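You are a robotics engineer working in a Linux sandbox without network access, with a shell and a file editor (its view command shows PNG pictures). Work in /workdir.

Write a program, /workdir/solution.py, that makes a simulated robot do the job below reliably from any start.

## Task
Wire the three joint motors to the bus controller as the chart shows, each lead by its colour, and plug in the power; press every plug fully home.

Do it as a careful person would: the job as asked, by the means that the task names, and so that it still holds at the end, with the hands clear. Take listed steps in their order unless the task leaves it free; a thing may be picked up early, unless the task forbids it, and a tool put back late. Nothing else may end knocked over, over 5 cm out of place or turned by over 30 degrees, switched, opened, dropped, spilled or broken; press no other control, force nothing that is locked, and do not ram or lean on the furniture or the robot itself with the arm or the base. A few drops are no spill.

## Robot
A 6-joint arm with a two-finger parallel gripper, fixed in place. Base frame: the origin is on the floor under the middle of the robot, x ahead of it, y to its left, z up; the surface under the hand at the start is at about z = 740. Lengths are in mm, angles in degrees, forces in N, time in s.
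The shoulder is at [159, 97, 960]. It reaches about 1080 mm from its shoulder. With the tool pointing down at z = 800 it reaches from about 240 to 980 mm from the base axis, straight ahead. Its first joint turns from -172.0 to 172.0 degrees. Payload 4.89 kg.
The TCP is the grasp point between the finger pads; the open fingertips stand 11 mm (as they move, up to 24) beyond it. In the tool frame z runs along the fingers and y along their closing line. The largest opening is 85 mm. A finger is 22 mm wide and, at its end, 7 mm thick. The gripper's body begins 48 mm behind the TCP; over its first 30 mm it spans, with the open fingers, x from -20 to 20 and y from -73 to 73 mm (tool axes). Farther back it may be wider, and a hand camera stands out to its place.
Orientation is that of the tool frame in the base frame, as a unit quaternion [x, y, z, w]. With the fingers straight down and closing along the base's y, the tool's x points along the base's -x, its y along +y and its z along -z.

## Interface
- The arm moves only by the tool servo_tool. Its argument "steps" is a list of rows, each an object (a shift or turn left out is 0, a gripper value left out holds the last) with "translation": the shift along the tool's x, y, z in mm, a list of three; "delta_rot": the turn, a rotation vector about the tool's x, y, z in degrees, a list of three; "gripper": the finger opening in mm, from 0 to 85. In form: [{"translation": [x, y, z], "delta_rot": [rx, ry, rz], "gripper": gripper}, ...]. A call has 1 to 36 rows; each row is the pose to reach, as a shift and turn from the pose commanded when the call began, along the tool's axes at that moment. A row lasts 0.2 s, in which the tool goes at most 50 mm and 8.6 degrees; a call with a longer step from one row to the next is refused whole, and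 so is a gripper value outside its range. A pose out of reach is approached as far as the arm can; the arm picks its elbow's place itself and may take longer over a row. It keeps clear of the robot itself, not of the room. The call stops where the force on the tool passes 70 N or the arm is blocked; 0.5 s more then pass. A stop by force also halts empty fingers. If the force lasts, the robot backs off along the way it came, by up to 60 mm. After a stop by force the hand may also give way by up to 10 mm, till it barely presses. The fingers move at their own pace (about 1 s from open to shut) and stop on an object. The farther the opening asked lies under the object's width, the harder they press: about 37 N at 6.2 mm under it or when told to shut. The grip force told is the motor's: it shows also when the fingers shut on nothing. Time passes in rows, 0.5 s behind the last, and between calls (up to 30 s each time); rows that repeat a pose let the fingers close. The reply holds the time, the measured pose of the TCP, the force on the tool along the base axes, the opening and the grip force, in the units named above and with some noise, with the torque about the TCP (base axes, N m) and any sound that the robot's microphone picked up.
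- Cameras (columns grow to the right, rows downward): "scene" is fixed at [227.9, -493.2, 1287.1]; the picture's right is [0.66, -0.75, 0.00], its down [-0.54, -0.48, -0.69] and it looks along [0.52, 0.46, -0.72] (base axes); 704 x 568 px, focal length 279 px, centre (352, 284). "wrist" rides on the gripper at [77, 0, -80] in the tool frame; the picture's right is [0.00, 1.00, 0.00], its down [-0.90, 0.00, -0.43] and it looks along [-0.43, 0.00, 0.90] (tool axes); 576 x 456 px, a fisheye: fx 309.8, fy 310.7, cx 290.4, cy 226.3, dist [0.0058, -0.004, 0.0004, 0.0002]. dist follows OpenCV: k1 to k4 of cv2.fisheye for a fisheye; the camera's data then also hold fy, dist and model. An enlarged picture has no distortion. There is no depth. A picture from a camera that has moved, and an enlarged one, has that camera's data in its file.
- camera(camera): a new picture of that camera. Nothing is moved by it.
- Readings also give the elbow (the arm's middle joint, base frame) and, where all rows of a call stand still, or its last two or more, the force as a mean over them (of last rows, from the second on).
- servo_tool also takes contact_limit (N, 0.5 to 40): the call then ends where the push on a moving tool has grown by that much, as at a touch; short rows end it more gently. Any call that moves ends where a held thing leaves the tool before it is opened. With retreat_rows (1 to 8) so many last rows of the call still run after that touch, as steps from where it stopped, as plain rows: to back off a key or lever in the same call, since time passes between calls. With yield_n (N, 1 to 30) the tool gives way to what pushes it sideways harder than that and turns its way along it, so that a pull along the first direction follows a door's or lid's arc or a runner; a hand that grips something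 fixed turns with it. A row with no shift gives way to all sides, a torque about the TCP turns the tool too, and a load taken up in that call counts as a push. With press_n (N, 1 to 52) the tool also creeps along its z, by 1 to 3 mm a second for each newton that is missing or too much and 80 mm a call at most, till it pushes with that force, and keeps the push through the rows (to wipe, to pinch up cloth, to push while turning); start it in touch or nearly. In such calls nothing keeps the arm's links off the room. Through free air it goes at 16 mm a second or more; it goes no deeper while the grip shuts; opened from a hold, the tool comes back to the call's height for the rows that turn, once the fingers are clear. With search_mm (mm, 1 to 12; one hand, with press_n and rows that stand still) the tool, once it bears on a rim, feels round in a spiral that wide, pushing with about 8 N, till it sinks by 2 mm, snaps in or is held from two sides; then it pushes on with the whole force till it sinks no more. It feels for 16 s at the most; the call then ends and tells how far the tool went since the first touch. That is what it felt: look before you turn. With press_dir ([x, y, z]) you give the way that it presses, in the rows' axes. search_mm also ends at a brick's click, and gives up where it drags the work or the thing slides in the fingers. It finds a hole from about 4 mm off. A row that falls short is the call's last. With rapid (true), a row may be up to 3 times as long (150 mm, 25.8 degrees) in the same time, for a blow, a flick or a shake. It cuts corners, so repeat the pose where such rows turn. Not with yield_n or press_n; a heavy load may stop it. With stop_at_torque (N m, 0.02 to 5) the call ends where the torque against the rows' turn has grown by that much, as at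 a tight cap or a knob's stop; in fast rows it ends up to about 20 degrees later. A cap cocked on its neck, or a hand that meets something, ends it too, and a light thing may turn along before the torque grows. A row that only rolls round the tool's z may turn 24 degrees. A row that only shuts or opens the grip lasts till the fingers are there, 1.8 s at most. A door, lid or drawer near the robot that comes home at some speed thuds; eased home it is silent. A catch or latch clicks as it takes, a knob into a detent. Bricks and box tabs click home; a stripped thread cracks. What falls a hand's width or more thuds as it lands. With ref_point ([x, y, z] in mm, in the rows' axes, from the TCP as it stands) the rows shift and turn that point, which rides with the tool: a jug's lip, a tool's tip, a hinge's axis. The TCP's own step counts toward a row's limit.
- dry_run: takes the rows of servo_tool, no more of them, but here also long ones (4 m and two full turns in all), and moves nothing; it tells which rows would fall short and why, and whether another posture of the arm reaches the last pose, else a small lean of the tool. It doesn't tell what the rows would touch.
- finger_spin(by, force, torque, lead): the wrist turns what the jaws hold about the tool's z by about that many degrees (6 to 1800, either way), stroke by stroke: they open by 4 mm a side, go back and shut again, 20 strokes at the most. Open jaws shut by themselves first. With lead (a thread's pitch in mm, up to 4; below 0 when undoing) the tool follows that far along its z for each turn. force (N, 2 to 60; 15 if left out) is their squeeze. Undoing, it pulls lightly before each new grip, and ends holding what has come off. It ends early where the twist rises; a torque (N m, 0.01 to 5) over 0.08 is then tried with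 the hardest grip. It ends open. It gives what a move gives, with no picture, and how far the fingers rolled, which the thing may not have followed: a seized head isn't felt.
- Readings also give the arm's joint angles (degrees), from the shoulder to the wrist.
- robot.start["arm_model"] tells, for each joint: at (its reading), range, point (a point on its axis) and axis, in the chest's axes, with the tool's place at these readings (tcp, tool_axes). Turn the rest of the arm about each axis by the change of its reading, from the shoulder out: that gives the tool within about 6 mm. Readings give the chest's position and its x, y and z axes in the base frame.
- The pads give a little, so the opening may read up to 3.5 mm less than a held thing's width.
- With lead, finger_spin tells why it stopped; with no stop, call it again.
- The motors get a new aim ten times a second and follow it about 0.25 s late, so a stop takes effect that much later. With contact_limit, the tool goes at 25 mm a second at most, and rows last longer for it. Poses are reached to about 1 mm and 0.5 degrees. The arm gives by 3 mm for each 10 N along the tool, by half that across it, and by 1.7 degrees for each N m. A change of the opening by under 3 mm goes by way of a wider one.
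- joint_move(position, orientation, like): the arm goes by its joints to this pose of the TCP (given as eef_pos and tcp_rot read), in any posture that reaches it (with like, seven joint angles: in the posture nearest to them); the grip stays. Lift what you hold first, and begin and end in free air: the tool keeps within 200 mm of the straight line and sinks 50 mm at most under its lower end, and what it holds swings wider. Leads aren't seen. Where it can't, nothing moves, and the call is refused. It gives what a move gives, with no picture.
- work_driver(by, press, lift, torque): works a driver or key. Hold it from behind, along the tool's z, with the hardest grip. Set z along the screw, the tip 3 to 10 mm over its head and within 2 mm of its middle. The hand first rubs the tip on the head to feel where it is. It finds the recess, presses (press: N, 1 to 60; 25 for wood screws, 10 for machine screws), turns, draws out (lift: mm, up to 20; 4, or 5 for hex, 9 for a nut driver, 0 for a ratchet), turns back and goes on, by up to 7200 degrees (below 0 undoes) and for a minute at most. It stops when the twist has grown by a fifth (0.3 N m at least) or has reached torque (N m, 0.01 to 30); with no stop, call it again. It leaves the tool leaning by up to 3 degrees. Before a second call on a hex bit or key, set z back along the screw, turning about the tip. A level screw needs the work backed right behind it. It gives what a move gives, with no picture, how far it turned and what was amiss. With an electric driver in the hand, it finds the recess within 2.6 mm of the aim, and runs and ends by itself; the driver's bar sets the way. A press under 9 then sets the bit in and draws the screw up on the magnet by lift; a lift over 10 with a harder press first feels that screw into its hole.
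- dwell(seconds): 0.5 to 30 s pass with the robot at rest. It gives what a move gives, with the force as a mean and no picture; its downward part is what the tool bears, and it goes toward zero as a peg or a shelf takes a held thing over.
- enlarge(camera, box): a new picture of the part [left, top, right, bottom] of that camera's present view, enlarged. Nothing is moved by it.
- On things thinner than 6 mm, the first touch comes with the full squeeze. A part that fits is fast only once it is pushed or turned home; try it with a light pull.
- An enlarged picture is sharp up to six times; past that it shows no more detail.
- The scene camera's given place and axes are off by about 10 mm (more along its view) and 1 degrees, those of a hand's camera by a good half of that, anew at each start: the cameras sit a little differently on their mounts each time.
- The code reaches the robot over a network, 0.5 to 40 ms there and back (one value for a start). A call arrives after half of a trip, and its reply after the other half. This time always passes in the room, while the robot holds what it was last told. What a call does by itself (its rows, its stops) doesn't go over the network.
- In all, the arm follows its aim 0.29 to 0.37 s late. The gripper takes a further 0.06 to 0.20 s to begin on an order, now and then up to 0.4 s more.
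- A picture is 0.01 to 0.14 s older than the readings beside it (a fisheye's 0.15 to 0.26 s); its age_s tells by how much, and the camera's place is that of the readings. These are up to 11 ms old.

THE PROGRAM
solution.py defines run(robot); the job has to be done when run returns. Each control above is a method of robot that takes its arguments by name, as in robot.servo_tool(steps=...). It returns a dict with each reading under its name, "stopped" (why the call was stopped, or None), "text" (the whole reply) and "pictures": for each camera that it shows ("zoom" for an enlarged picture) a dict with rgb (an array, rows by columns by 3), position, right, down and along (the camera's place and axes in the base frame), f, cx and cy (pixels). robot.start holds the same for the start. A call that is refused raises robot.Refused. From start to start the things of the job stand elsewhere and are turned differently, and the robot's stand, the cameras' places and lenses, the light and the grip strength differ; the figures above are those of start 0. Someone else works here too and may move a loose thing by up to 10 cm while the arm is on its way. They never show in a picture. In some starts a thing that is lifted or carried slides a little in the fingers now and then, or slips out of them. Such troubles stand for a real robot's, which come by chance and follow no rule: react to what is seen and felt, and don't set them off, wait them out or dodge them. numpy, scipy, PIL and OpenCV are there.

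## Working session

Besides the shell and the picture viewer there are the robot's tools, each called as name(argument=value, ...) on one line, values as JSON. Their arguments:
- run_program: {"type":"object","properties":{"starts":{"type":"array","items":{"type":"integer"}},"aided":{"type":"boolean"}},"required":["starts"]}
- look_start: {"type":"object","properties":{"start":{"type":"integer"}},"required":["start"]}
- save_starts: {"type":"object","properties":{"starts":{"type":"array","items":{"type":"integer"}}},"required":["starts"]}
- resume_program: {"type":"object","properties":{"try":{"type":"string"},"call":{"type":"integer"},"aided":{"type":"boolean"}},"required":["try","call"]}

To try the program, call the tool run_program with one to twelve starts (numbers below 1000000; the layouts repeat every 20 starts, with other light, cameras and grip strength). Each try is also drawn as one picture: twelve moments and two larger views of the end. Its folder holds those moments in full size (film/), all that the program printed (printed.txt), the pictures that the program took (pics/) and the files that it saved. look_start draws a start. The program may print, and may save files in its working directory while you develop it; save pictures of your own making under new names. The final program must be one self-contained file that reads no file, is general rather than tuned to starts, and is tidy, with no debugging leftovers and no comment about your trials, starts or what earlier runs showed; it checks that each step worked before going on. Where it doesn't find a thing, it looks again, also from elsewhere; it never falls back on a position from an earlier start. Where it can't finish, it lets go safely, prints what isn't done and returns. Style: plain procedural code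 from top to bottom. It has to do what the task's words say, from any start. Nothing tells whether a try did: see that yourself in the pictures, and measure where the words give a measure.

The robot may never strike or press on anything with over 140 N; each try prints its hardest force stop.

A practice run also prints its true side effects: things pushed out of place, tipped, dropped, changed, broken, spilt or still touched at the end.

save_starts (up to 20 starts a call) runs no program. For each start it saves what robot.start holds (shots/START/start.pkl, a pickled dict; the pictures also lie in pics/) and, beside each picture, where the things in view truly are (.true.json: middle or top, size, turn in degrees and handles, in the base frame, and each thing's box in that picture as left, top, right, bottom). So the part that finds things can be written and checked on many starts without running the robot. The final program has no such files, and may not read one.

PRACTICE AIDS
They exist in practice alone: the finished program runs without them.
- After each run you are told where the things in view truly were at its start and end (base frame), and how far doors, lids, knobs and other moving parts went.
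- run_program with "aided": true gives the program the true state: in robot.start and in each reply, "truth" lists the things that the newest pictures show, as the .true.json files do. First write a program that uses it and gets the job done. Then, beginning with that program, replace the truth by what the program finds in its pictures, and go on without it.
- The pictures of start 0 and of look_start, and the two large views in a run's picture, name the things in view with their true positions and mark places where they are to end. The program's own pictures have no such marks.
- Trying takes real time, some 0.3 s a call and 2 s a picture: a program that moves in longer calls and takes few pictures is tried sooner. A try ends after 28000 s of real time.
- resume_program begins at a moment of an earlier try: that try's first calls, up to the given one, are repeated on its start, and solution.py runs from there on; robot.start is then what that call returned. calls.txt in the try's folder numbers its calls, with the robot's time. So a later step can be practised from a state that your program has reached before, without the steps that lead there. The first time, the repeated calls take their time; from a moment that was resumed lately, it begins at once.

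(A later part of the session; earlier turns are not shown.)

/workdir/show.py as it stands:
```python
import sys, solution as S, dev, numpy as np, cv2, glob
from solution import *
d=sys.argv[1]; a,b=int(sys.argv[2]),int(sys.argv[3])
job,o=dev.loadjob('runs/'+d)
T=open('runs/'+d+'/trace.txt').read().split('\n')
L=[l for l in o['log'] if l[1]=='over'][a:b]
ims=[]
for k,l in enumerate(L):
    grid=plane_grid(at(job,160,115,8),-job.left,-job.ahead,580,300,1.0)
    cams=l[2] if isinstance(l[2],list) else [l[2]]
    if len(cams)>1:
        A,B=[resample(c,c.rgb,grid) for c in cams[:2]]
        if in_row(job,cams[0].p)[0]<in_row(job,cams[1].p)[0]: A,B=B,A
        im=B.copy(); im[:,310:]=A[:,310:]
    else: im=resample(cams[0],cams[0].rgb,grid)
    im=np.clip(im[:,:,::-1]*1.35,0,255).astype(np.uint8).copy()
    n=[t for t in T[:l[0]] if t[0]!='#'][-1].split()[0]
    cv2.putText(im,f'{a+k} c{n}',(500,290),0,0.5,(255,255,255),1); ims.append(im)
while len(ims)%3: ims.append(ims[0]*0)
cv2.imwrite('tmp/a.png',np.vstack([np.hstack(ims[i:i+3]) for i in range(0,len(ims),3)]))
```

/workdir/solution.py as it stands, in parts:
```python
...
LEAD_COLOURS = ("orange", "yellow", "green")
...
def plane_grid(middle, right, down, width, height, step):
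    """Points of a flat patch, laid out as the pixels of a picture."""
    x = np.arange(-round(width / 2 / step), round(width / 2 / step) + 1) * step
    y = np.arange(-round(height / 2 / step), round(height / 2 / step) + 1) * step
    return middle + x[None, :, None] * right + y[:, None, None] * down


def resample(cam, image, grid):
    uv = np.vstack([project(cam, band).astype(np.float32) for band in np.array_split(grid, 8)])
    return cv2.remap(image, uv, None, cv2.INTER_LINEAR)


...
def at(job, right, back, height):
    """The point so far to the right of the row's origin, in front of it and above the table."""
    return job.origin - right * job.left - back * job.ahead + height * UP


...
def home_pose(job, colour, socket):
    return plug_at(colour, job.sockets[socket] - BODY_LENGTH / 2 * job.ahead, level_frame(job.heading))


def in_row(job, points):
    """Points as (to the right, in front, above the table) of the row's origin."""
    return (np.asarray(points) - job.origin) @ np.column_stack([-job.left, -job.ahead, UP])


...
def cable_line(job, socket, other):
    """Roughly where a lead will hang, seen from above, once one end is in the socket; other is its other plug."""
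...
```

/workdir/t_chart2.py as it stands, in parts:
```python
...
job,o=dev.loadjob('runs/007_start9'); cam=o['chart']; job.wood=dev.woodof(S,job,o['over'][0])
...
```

View /workdir/tmp/a.png

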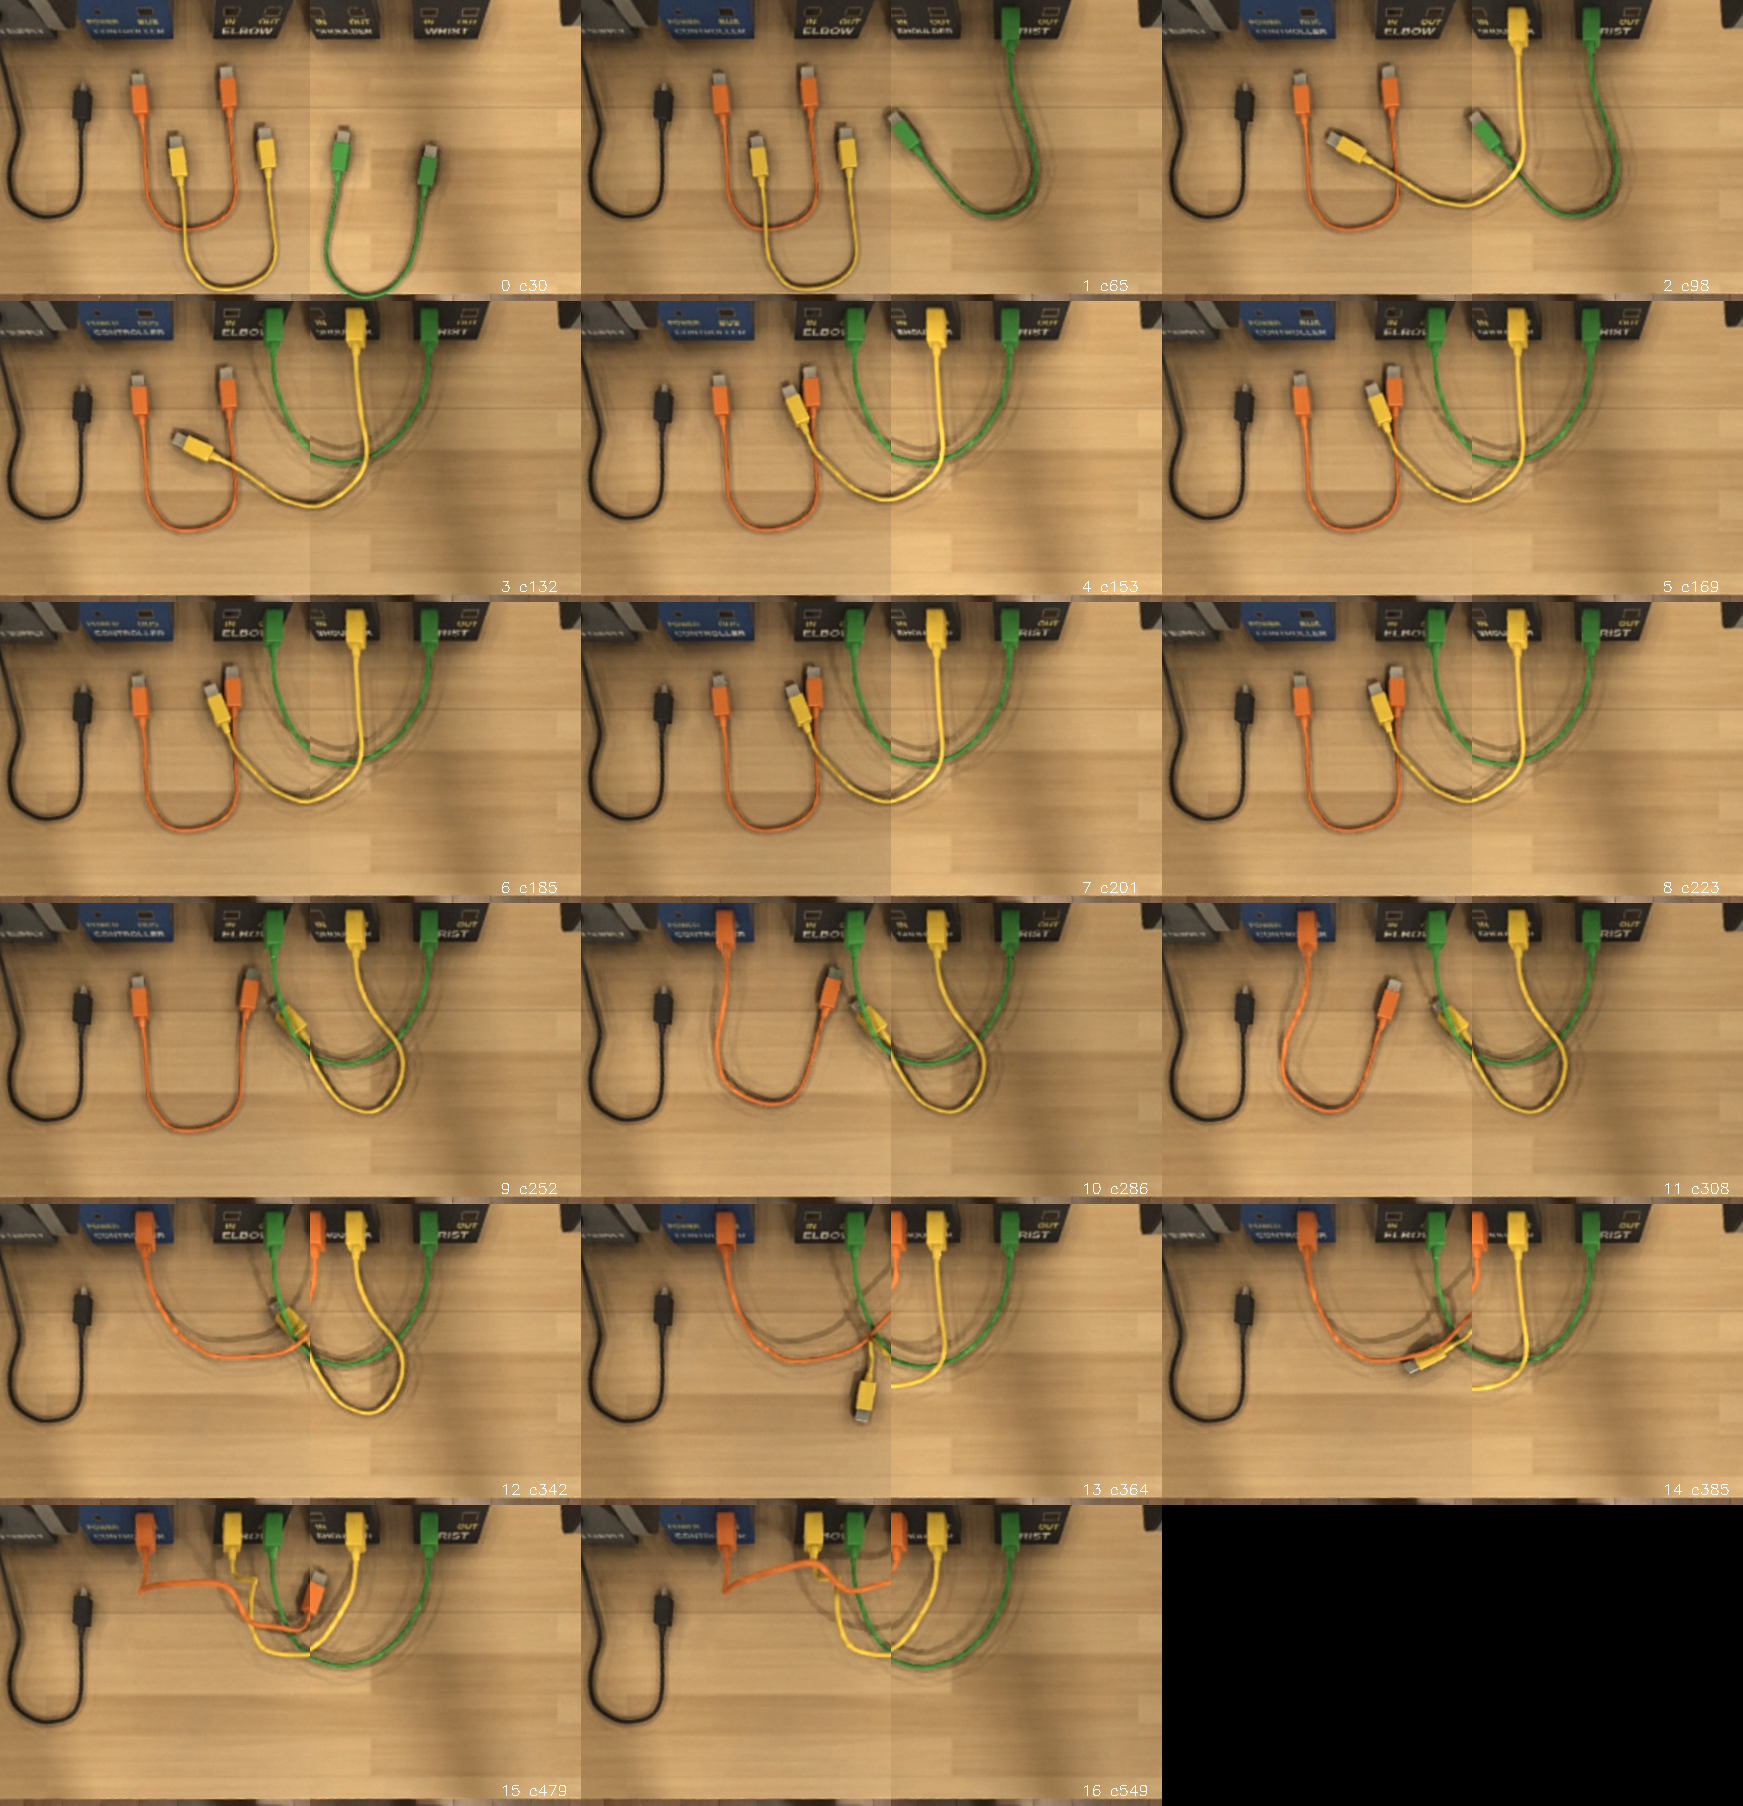

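```bash
cd /workdir && python3 show.py 017_start149 6 18; sed -n 528,570p runs/017_start149/trace.txt | grep -v "creep\|enlarge" | sed 's/\[-\?[0-9]*, -\?[0-9]*, 0, [-0-9, ]*\]//; s/>move>send//' | cut -c1-190; grep -A9 "^# tow \[" runs/017_start1{49,50}/trace.txt | grep -E "set_fingers|# down" | grep -v let_go | sed 's/.*gap/gap/; s/.*# down/down/' | cut -c1-28 | tr '\n' ';'
```

```text
# seen orange [131.3  101.14   9.81] head -39.28 up [-0.09  0.28  0.96] 0.87 cost 11.2 23 [ 1.   -1.5  -4.09]
# do orange 4 
377 639.5 take_plug>take n=10 {} aim[133.5 101.7  88. ] at[133.8 101.5  88.3] F[-0.1 -0.1 -0.2] gap 22.6  []
378 641.5 take_plug>take n=3 {'contact_limit': 5} aim[133.5 101.7  53.7] at[132.6 101.7  52.8] F[-0.4 -0.4  0.3] gap 22.6  []
381 645.2 take_plug>take n=5 {'contact_limit': 4} aim[133.5 101.7  29.7] at[133.7 101.3  29.3] F[-0.8 -0.2 -0.2] gap 22.6  []
# down [ 0.42  0.07 -0.45]
382 646.4 take_plug>take>set_fingers>send n=1 {} aim[133.5 101.7  29.7] at[133.7 101.3  29.3] F[-0.2 -0.1  0.4] gap 14.8  []
383 649.4 insert>carry n=7 {'contact_limit': 6} aim[133.5 101.7  84. ] at[134.2 100.7  83.4] F[ 1.6 -0.1 -0.4] gap 14.8  []
384 653.8 insert>carry n=12 {'contact_limit': 6} aim[197.5  41.2  84. ] at[198.5  41.   84.1] F[-1.1  0.6 -1.1] gap 15.3  []
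385 655.4 insert>carry n=3 {'contact_limit': 6} aim[197.5  41.2  61.4] at[197.9  41.2  61.5] F[-0.4  0.8 -0.2] gap 14.6  []
# hold [ 1.69  0.05 -1.24] [-0.    2.52 -0.09] 1.0
391 661.2 do_step>insert n=12 {'contact_limit': 9} aim[197.5  17.2  61.9] at[197.1  27.7  63. ] F[-1.   2.8 -1. ] gap 14.6  ["stopped in row 7: the force on the tool changed by as much as wa
# pushed [-12.45   0.39   1.1 ] [-2.83  0.99 -1.  ]
392 662.8 do_step>insert n=5 {} aim[197.5  42.2  61.9] at[197.4  41.5  63.1] F[-0.8 -0.1 -0.4] gap 14.6  []
# hold [ 1.03 -0.11 -0.99] [-0.01  0.76 -0.05] 1.0
398 669.5 do_step>insert n=12 {'contact_limit': 9} aim[197.4  17.7  64.1] at[197.5  20.8  63.2] F[-0.9  8.8 -1. ] gap 14.6  []
# pushed [-5.07 -0.08 -0.89] [-8.77  0.86 -1.  ]
399 671.0 insert>press_home n=4 {} aim[197.4  16.2  64.1] at[197.7  19.7  63.3] F[-0.7 10.7 -0.8] gap 14.6  []
400 672.2 insert>press_home n=3 {} aim[197.4  15.2  64.1] at[197.6  19.5  63.4] F[-0.3 12.5 -0.6] gap 14.6  []
401 673.5 insert>press_home n=3 {} aim[197.4  14.2  64.1] at[197.5  19.   63.4] F[-0.2 13.1 -0.3] gap 14.6  []
402 674.7 insert>press_home n=3 {} aim[197.4  13.2  64.1] at[197.5  18.7  63.4] F[-1.9 15.5  0.4] gap 14.6  []
403 675.9 insert>press_home n=3 {} aim[197.4  12.2  64.1] at[197.5  18.   63.3] F[-1.6 17.5  0.8] gap 14.6  []
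404 677.1 insert>press_home n=3 {} aim[197.4  11.2  64.1] at[197.4  17.4  63.3] F[-1.5 18.7  1.4] gap 14.6  []
405 678.4 insert>press_home n=3 {} aim[197.4  10.2  64.1] at[197.4  16.3  63.3] F[-0.8 19.7  2. ] gap 14.6  ['heard: snap']
# pressed True [-0.62 -0.01 -0.79]
406 679.8 insert>press_home n=4 {} aim[197.4  16.3  64.1] at[197.5  16.8  63. ] F[-3.   2.5 -2.2] gap 14.6  []
407 681.4 do_step>let_go>set_fingers>send n=1 {} aim[197.4  16.3  64.1] at[197.1  17.5  62.9] F[ 0.2  3.3 -0.7] gap 21.4  []
408 682.6 do_step>let_go n=3 {} aim[197.4  16.3  88. ] at[196.5  17.3  86.7] F[-1.8  3.5 -1.9] gap 22.1  []
409 685.0 close_views>place_camera n=12 {} aim[-58.5  35.  121.8] at[78.8 36.6 85. ] F[-2.4 -1.3 -1.5] gap 78.5  ['heard: pop', 'stopped in row 7: the force on the tool passed its limit at 7
411 687.1 close_views>place_camera n=7 {} aim[ 26.5 -50.  144.8] at[ 24.2 -49.2 148.4] F[-0.2 -0.   0.2] gap 84.8  []
down [-0.1   0.44 -0.09];gap 0.4 [-65, 33, 0, 104, 13;down [-0.24  0.19 -0.15];gap 0.0 [-65, 34, 0, 105, 13;down [-0.19 -1.44 -0.  ];gap 0.0 [-65, 34, 0, 104, 13;down [ 0.63 -0.41  0.16];gap 0.0 [-65, 34, 0, 105, 13;down [-0.28  0.45 -0.63];gap 1.7 [-65, 34, 0, 105, 13;down [-0.05  0.42 -0.63];gap 2.9 [-76, 43, 0, 89, 132;down [ 0.32 -0.38  4.9 ];down [-0.65 -0.08  8.4 ];down [0.13 0.32 7.9 ];down [-0.76 -1.05  5.7 ];down [-0.12 -0.26  2.7 ];gap 3.6 [-45, 36, 0, 103, 13;down [ 0.76  0.35 -0.1 ];gap 3.2 [-45, 37, 0, 101, 13;down [ 0.74 -0.24  0.78];gap 3.0 [-54, 31, 0, 112, 14;
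```

View /workdir/tmp/a.png

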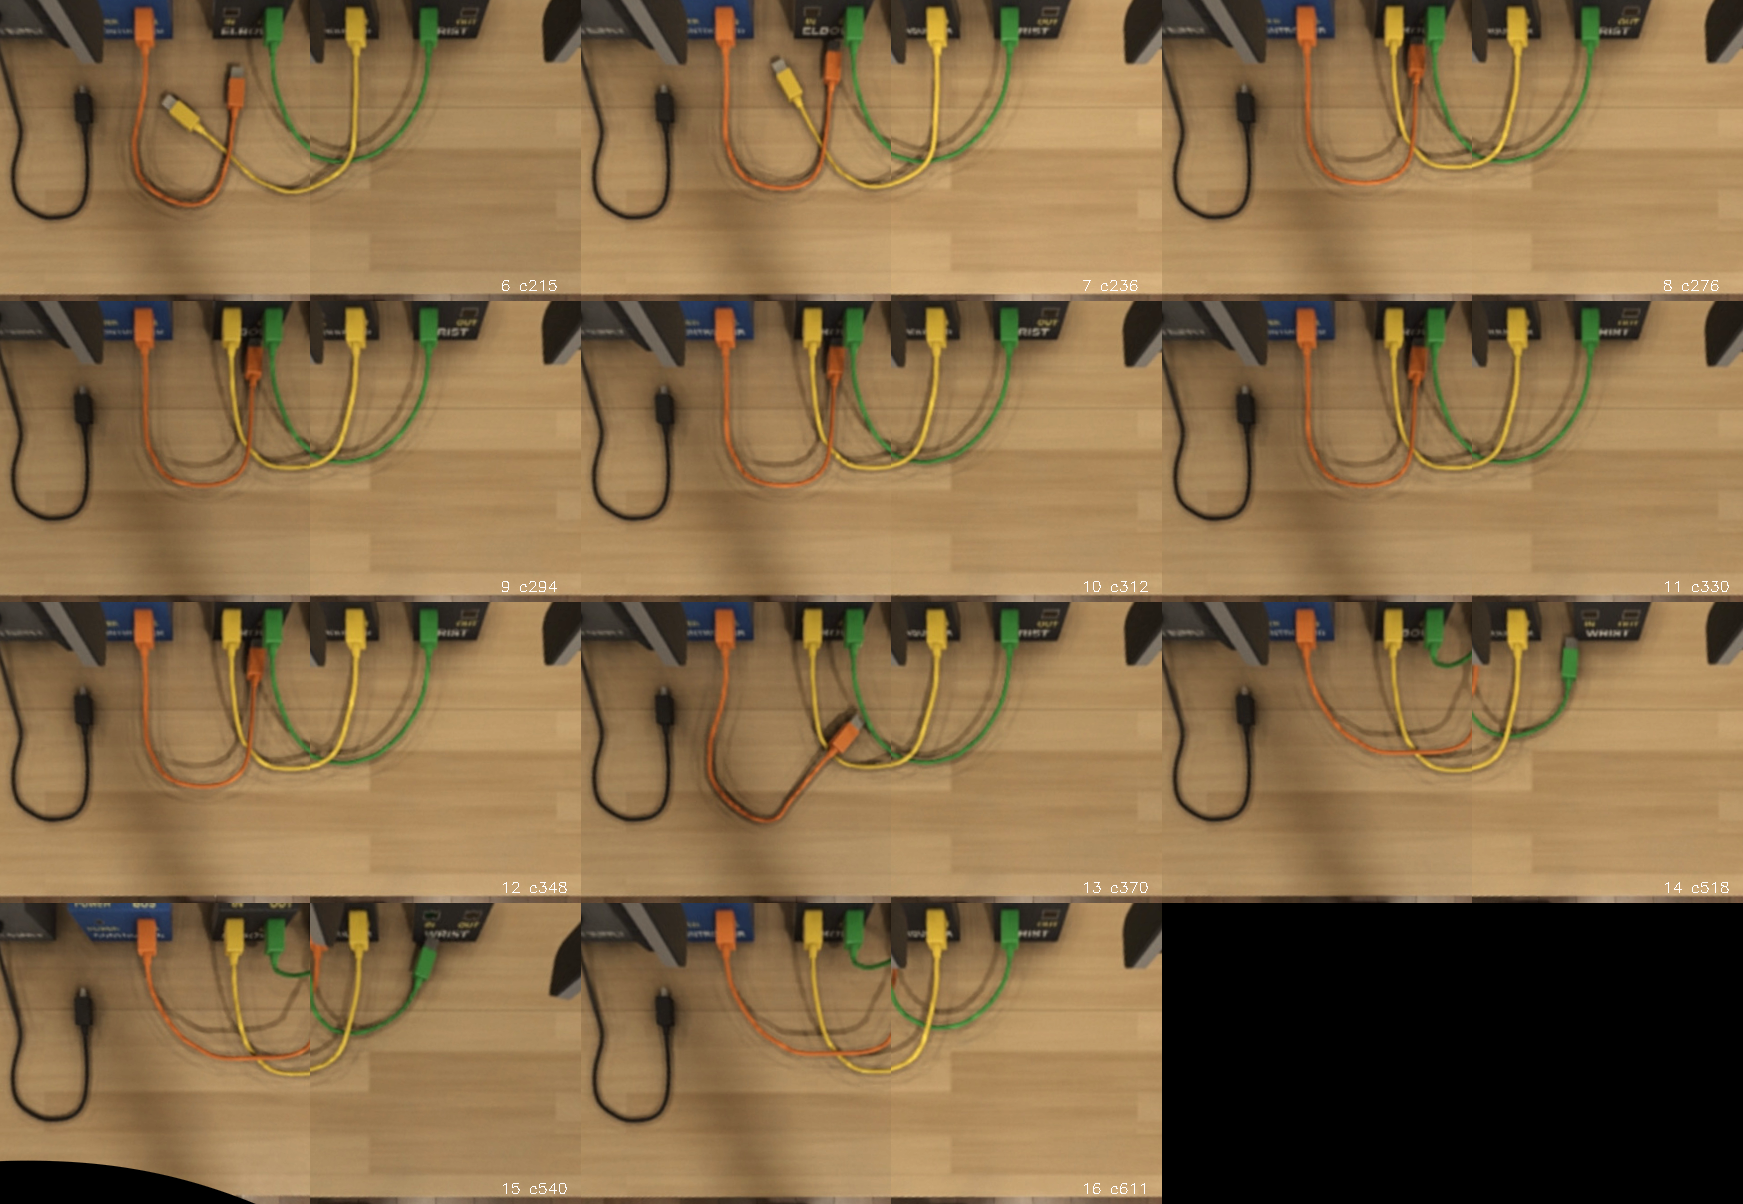

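```bash
cd /workdir && cat > t_all.py <<'E'
import solution as S, dev, numpy as np, cv2, glob, pickle, re
from solution import *
src={}
for d in sorted(glob.glob('runs/01[4-7]_*/out.pkl')):
    src[int(re.search(r'start(\d+)',d).group(1))%20]=d
ims=[];store={}
for k in range(20):
    o=pickle.load(open(src[k],'rb')); job=SimpleNamespace(**o['job']); job.seated={}
    l=[l for l in o['log'] if l[1]=='over'][0]; store[k]=pickle.loads(pickle.dumps((o['job'],l))); dev.unz(l,set())
    grid=plane_grid(at(job,165,115,8),-job.left,-job.ahead,570,290,1.3)
    A,B=[resample(c,c.rgb,grid) for c in l[2][:2]]
    im=A.copy(); im[:,:235]=B[:,:235]
    im=np.clip(im[:,:,::-1]*(190/np.median(im[...,0])),0,255).astype(np.uint8).copy()
    for c in LEAD_COLOURS:
        a,b=job.wiring[c]; line=cable_line(job,a,home_pose(job,c,b))
        q=in_row(job,np.c_[line,np.full(len(line),740)])
        for s,d_,_ in q[::2]: cv2.circle(im,(int((s+120)/1.3),int((d_+30)/1.3)),1,(255,255,255),-1)
    cv2.putText(im,str(k),(400,210),0,0.6,(255,255,255),2); ims.append(im)
pickle.dump(store,open('tmp/first.pkl','wb'))
cv2.imwrite('tmp/a.png',np.vstack([np.hstack(ims[i:i+4]) for i in range(0,20,4)]))
E
python3 t_all.py
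```

```text
(no output)
```

View /workdir/tmp/a.png

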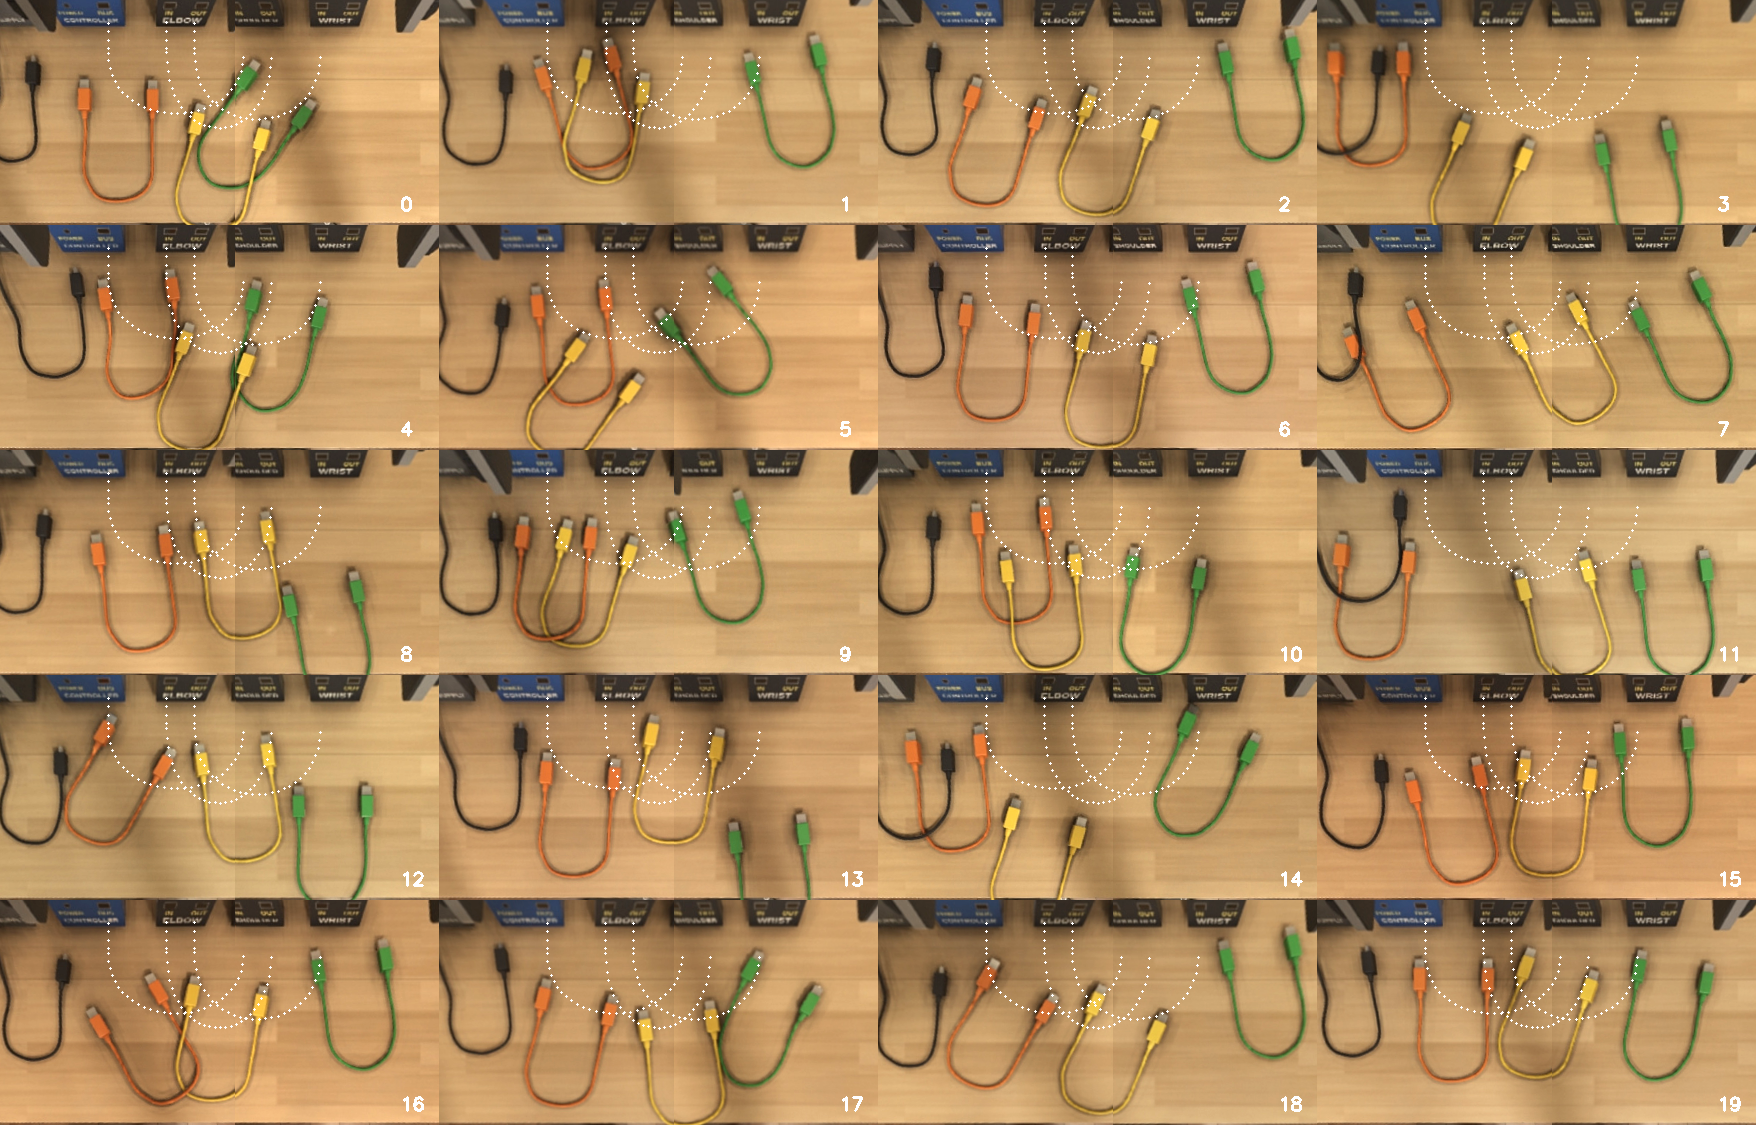

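```bash
cd /workdir && cat > t_moves.py <<'E'
import glob,re,ast,numpy as np
S=[-21,21,97,133,197,233,297]
W={'orange':[1,4],'yellow':[2,5],'green':[3,6],'black':[0]}
first=[];asides=[]
for f in sorted(glob.glob('runs/01[3457]_*/trace.txt')):
    L=[l for l in open(f) if l[0]=='#']
    segs=[];cur=None
    for l in L:
        if l.startswith('# over'): cur=dict(over=ast.literal_eval(l[7:]),t=''); segs.append(cur)
        elif cur: cur['t']+=l
    for a,b in zip(segs,segs[1:]):
        m=re.search(r'# do (\w+) (\w+) ?(\w*)',a['t'])
        if not m or 'INJ' in a['t'] or '# tow' in a['t'] or 'missed' in a['t']: continue
        c=m[1]; A,B=a['over'].get(c,[]),b['over'].get(c,[])
        if 'pressed' in a['t'] and len(A)==2 and len(B)==1:
            k=int(m[2]); side=W[c].index(k); sg=1 if side==0 else -1
            o=A[1-side]; n=B[0]
            first.append((c[0]+'LR'[side],f[5:-10],sg*(A[side][0]-S[k]),A[side][1],'other',sg*(o[0]-S[k]),o[1],'->',sg*(n[0]-S[k]),n[1],-sg*n[2]))
        p=re.search(r'put at \[\s*([-\d.]+)\s+([-\d.]+)',a['t'])
        if p and len(A)==len(B) and A:
            t=np.array([float(p[1]),float(p[2])]); n=min(B,key=lambda q:np.hypot(*(t-q[:2]))); o=min(A,key=lambda q:np.hypot(*(t-q[:2])))
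            asides.append((len(A) if c!='black' else 0,c[0],f[5:-10],o[:3],t.astype(int).tolist(),n[:3],int(np.hypot(*(t-n[:2])))))
seen=set()
for r in sorted(first):
    key=(r[0],round(r[2]/8),round(r[3]/8))
    if key not in seen: print(r[0],*r[2:],end=' | ')
    seen.add(key)
print()
for r in sorted(asides): print(r[0],r[1],r[2][2:].replace('_start',':'),*r[3:])
E
python3 t_moves.py | tr -d ',()'
```

```text
gL 149 34 other 229 70 -> 173 80 45 | gL 83 100 other 145 124 -> 153 100 45 | gL 155 64 other 239 40 -> 171 68 45 | gL 199 52 other 285 32 -> 173 76 45 | gL 161 62 other 249 46 -> 167 78 45 | gL 165 136 other 253 124 -> 187 116 60 | gL 135 140 other 221 140 -> 187 126 75 | gL 133 186 other 221 176 -> 183 150 75 | gL 141 58 other 229 52 -> 173 68 45 | gL 33 42 other 201 62 -> 169 72 45 | gL 125 172 other 211 154 -> 185 134 75 | gR 1 138 other 87 120 -> 103 98 30 | gR -41 152 other 45 170 -> 107 128 45 | gR 3 88 other 99 68 -> 99 60 15 | gR 49 44 other 119 100 -> 119 100 45 | gR 21 50 other 105 76 -> 105 74 15 | gR 25 120 other 97 70 -> 103 62 15 | oL -5 64 other 83 52 -> 81 50 0 | oL -29 78 other 71 60 -> 79 50 0 | oL -31 98 other 57 100 -> 97 68 30 | oL -5 70 other 83 44 -> 83 44 -15 | oL -19 96 other 65 122 -> 91 112 45 | oL -27 86 other 61 96 -> 61 94 15 | oL -7 44 other 69 88 -> 71 88 15 | oL -3 96 other 85 102 -> 87 98 30 | oL -15 120 other 71 100 -> 89 72 15 | oL -3 62 other 79 116 -> 79 112 30 | oL 1 70 other 77 114 -> 77 114 30 | oL -15 104 other 75 92 -> 91 76 30 | oL 5 74 other 137 64 -> 133 60 0 | oL -43 104 other 73 68 -> 77 56 0 | oR 149 52 other 189 64 -> 169 62 45 | oR 183 60 other 271 68 -> 219 84 60 | oR 205 50 other 293 50 -> 225 72 60 | oR 143 52 other 187 74 -> 173 68 45 | oR 95 62 other 223 116 -> 171 108 60 | oR 199 114 other 285 104 -> 221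 110 75 | oR 189 90 other 269 126 -> 137 128 60 | yL -31 140 other 51 176 -> 109 150 60 | yL 39 128 other 119 148 -> 119 128 45 | yR 97 118 other 185 126 -> 175 114 60 | yR 95 178 other 179 154 -> 171 136 75 | yR 27 164 other 115 122 -> 113 108 30 | yR 105 186 other 177 132 -> 161 110 60 | yR 117 106 other 191 86 -> 179 82 45 | yR 13 150 other 97 130 -> 105 118 45 | yR 89 88 other 165 58 -> 153 56 30 | yR -1 136 other 83 106 -> 95 84 30 | yR 13 106 other 103 94 -> 127 86 30 | yR 1 124 other 85 150 -> 105 136 60 | yR 5 74 other 91 84 -> 91 82 15 | yR -9 64 other 77 46 -> 79 46 0 | yR -1 104 other 83 92 -> 91 82 30 | yR -3 78 other 71 102 -> 87 76 15 | yR 15 82 other 91 122 -> 93 120 45 | yR 29 162 other 115 122 -> 111 108 30 | yR 117 110 other 191 84 -> 181 80 45 | yR -9 140 other 71 104 -> 89 74 15 | 
0 b 3:14 10 68 0 [-54 56] -54 58 15 2
0 b 3:3 8 38 0 [-68 56] -68 54 0 2
0 b 5:11 -4 38 15 [-44 56] -44 56 0 0
0 b 7:143 8 42 0 [-68 56] -68 56 0 0
1 o 3:4 80 26 15 [176 56] 78 16 15 105
1 o 3:4 92 50 0 [56 58] 76 22 15 41
1 o 3:4 102 50 0 [140 56] 142 52 -15 4
1 o 3:4 142 52 -15 [90 56] 92 52 0 4
1 o 4:20 116 68 -15 [138 60] 140 56 -15 4
1 o 4:22 110 112 -45 [96 142] 102 118 -30 24
1 o 5:17 100 112 -30 [96 142] 102 136 -45 8
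1 o 7:140 116 70 -30 [136 64] 138 58 -30 6
1 o 7:140 138 56 -30 [168 64] 160 50 -30 16
1 o 7:144 102 50 0 [140 56] 140 50 -15 6
1 o 7:144 140 50 -15 [92 58] 96 54 -15 5
1 y 3:4 124 106 45 [132 156] 132 134 30 22
1 y 3:4 132 134 30 [148 152] 146 142 30 10
1 y 3:4 146 142 30 [154 150] 152 140 30 10
1 y 3:4 152 140 30 [160 148] 158 140 30 8
1 y 3:9 56 80 45 [64 56] 80 42 30 21
1 y 4:22 138 84 30 [132 68] 132 62 15 6
1 y 4:26 132 98 30 [126 70] 126 64 15 6
1 y 5:12 142 82 15 [138 66] 138 60 15 6
1 y 5:15 142 82 30 [150 58] 150 54 0 4
1 y 5:17 144 116 30 [132 68] 132 66 0 2
1 y 5:18 146 76 15 [138 66] 136 60 15 6
1 y 5:8 142 86 15 [150 58] 148 52 15 6
1 y 7:144 120 102 45 [132 156] 130 146 30 10
1 y 7:144 130 146 30 [132 156] 130 148 30 8
1 y 7:145 72 110 60 [56 108] 80 70 15 44
1 y 7:149 54 80 45 [68 58] 76 48 30 12
1 y 7:150 68 112 60 [56 106] 86 72 15 45
1 y 7:150 154 156 165 [120 148] 138 120 120 33
1 y 7:156 58 106 30 [54 98] 64 84 15 17
1 y 7:156 64 86 30 [62 56] 64 54 15 2
1 y 7:158 144 74 15 [138 66] 136 60 15 6
2 g 3:4 210 66 -15 [196 68] 198 66 -15 2
2 g 4:20 200 72 -30 [216 98] 216 100 -15 2
2 g 7:144 210 66 -15 [196 68] 196 68 -15 0
2 o 3:10 10 64 0 [48 56] 48 54 15 2
2 o 3:5 96 64 0 [52 56] 52 52 15 4
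2 o 3:9 76 84 0 [86 68] 88 68 0 2
2 o 7:149 76 82 0 [96 70] 96 68 0 2
2 y 3:9 126 106 -15 [116 106] 116 106 0 0
2 y 7:149 126 106 -15 [118 110] 116 110 0 2
```

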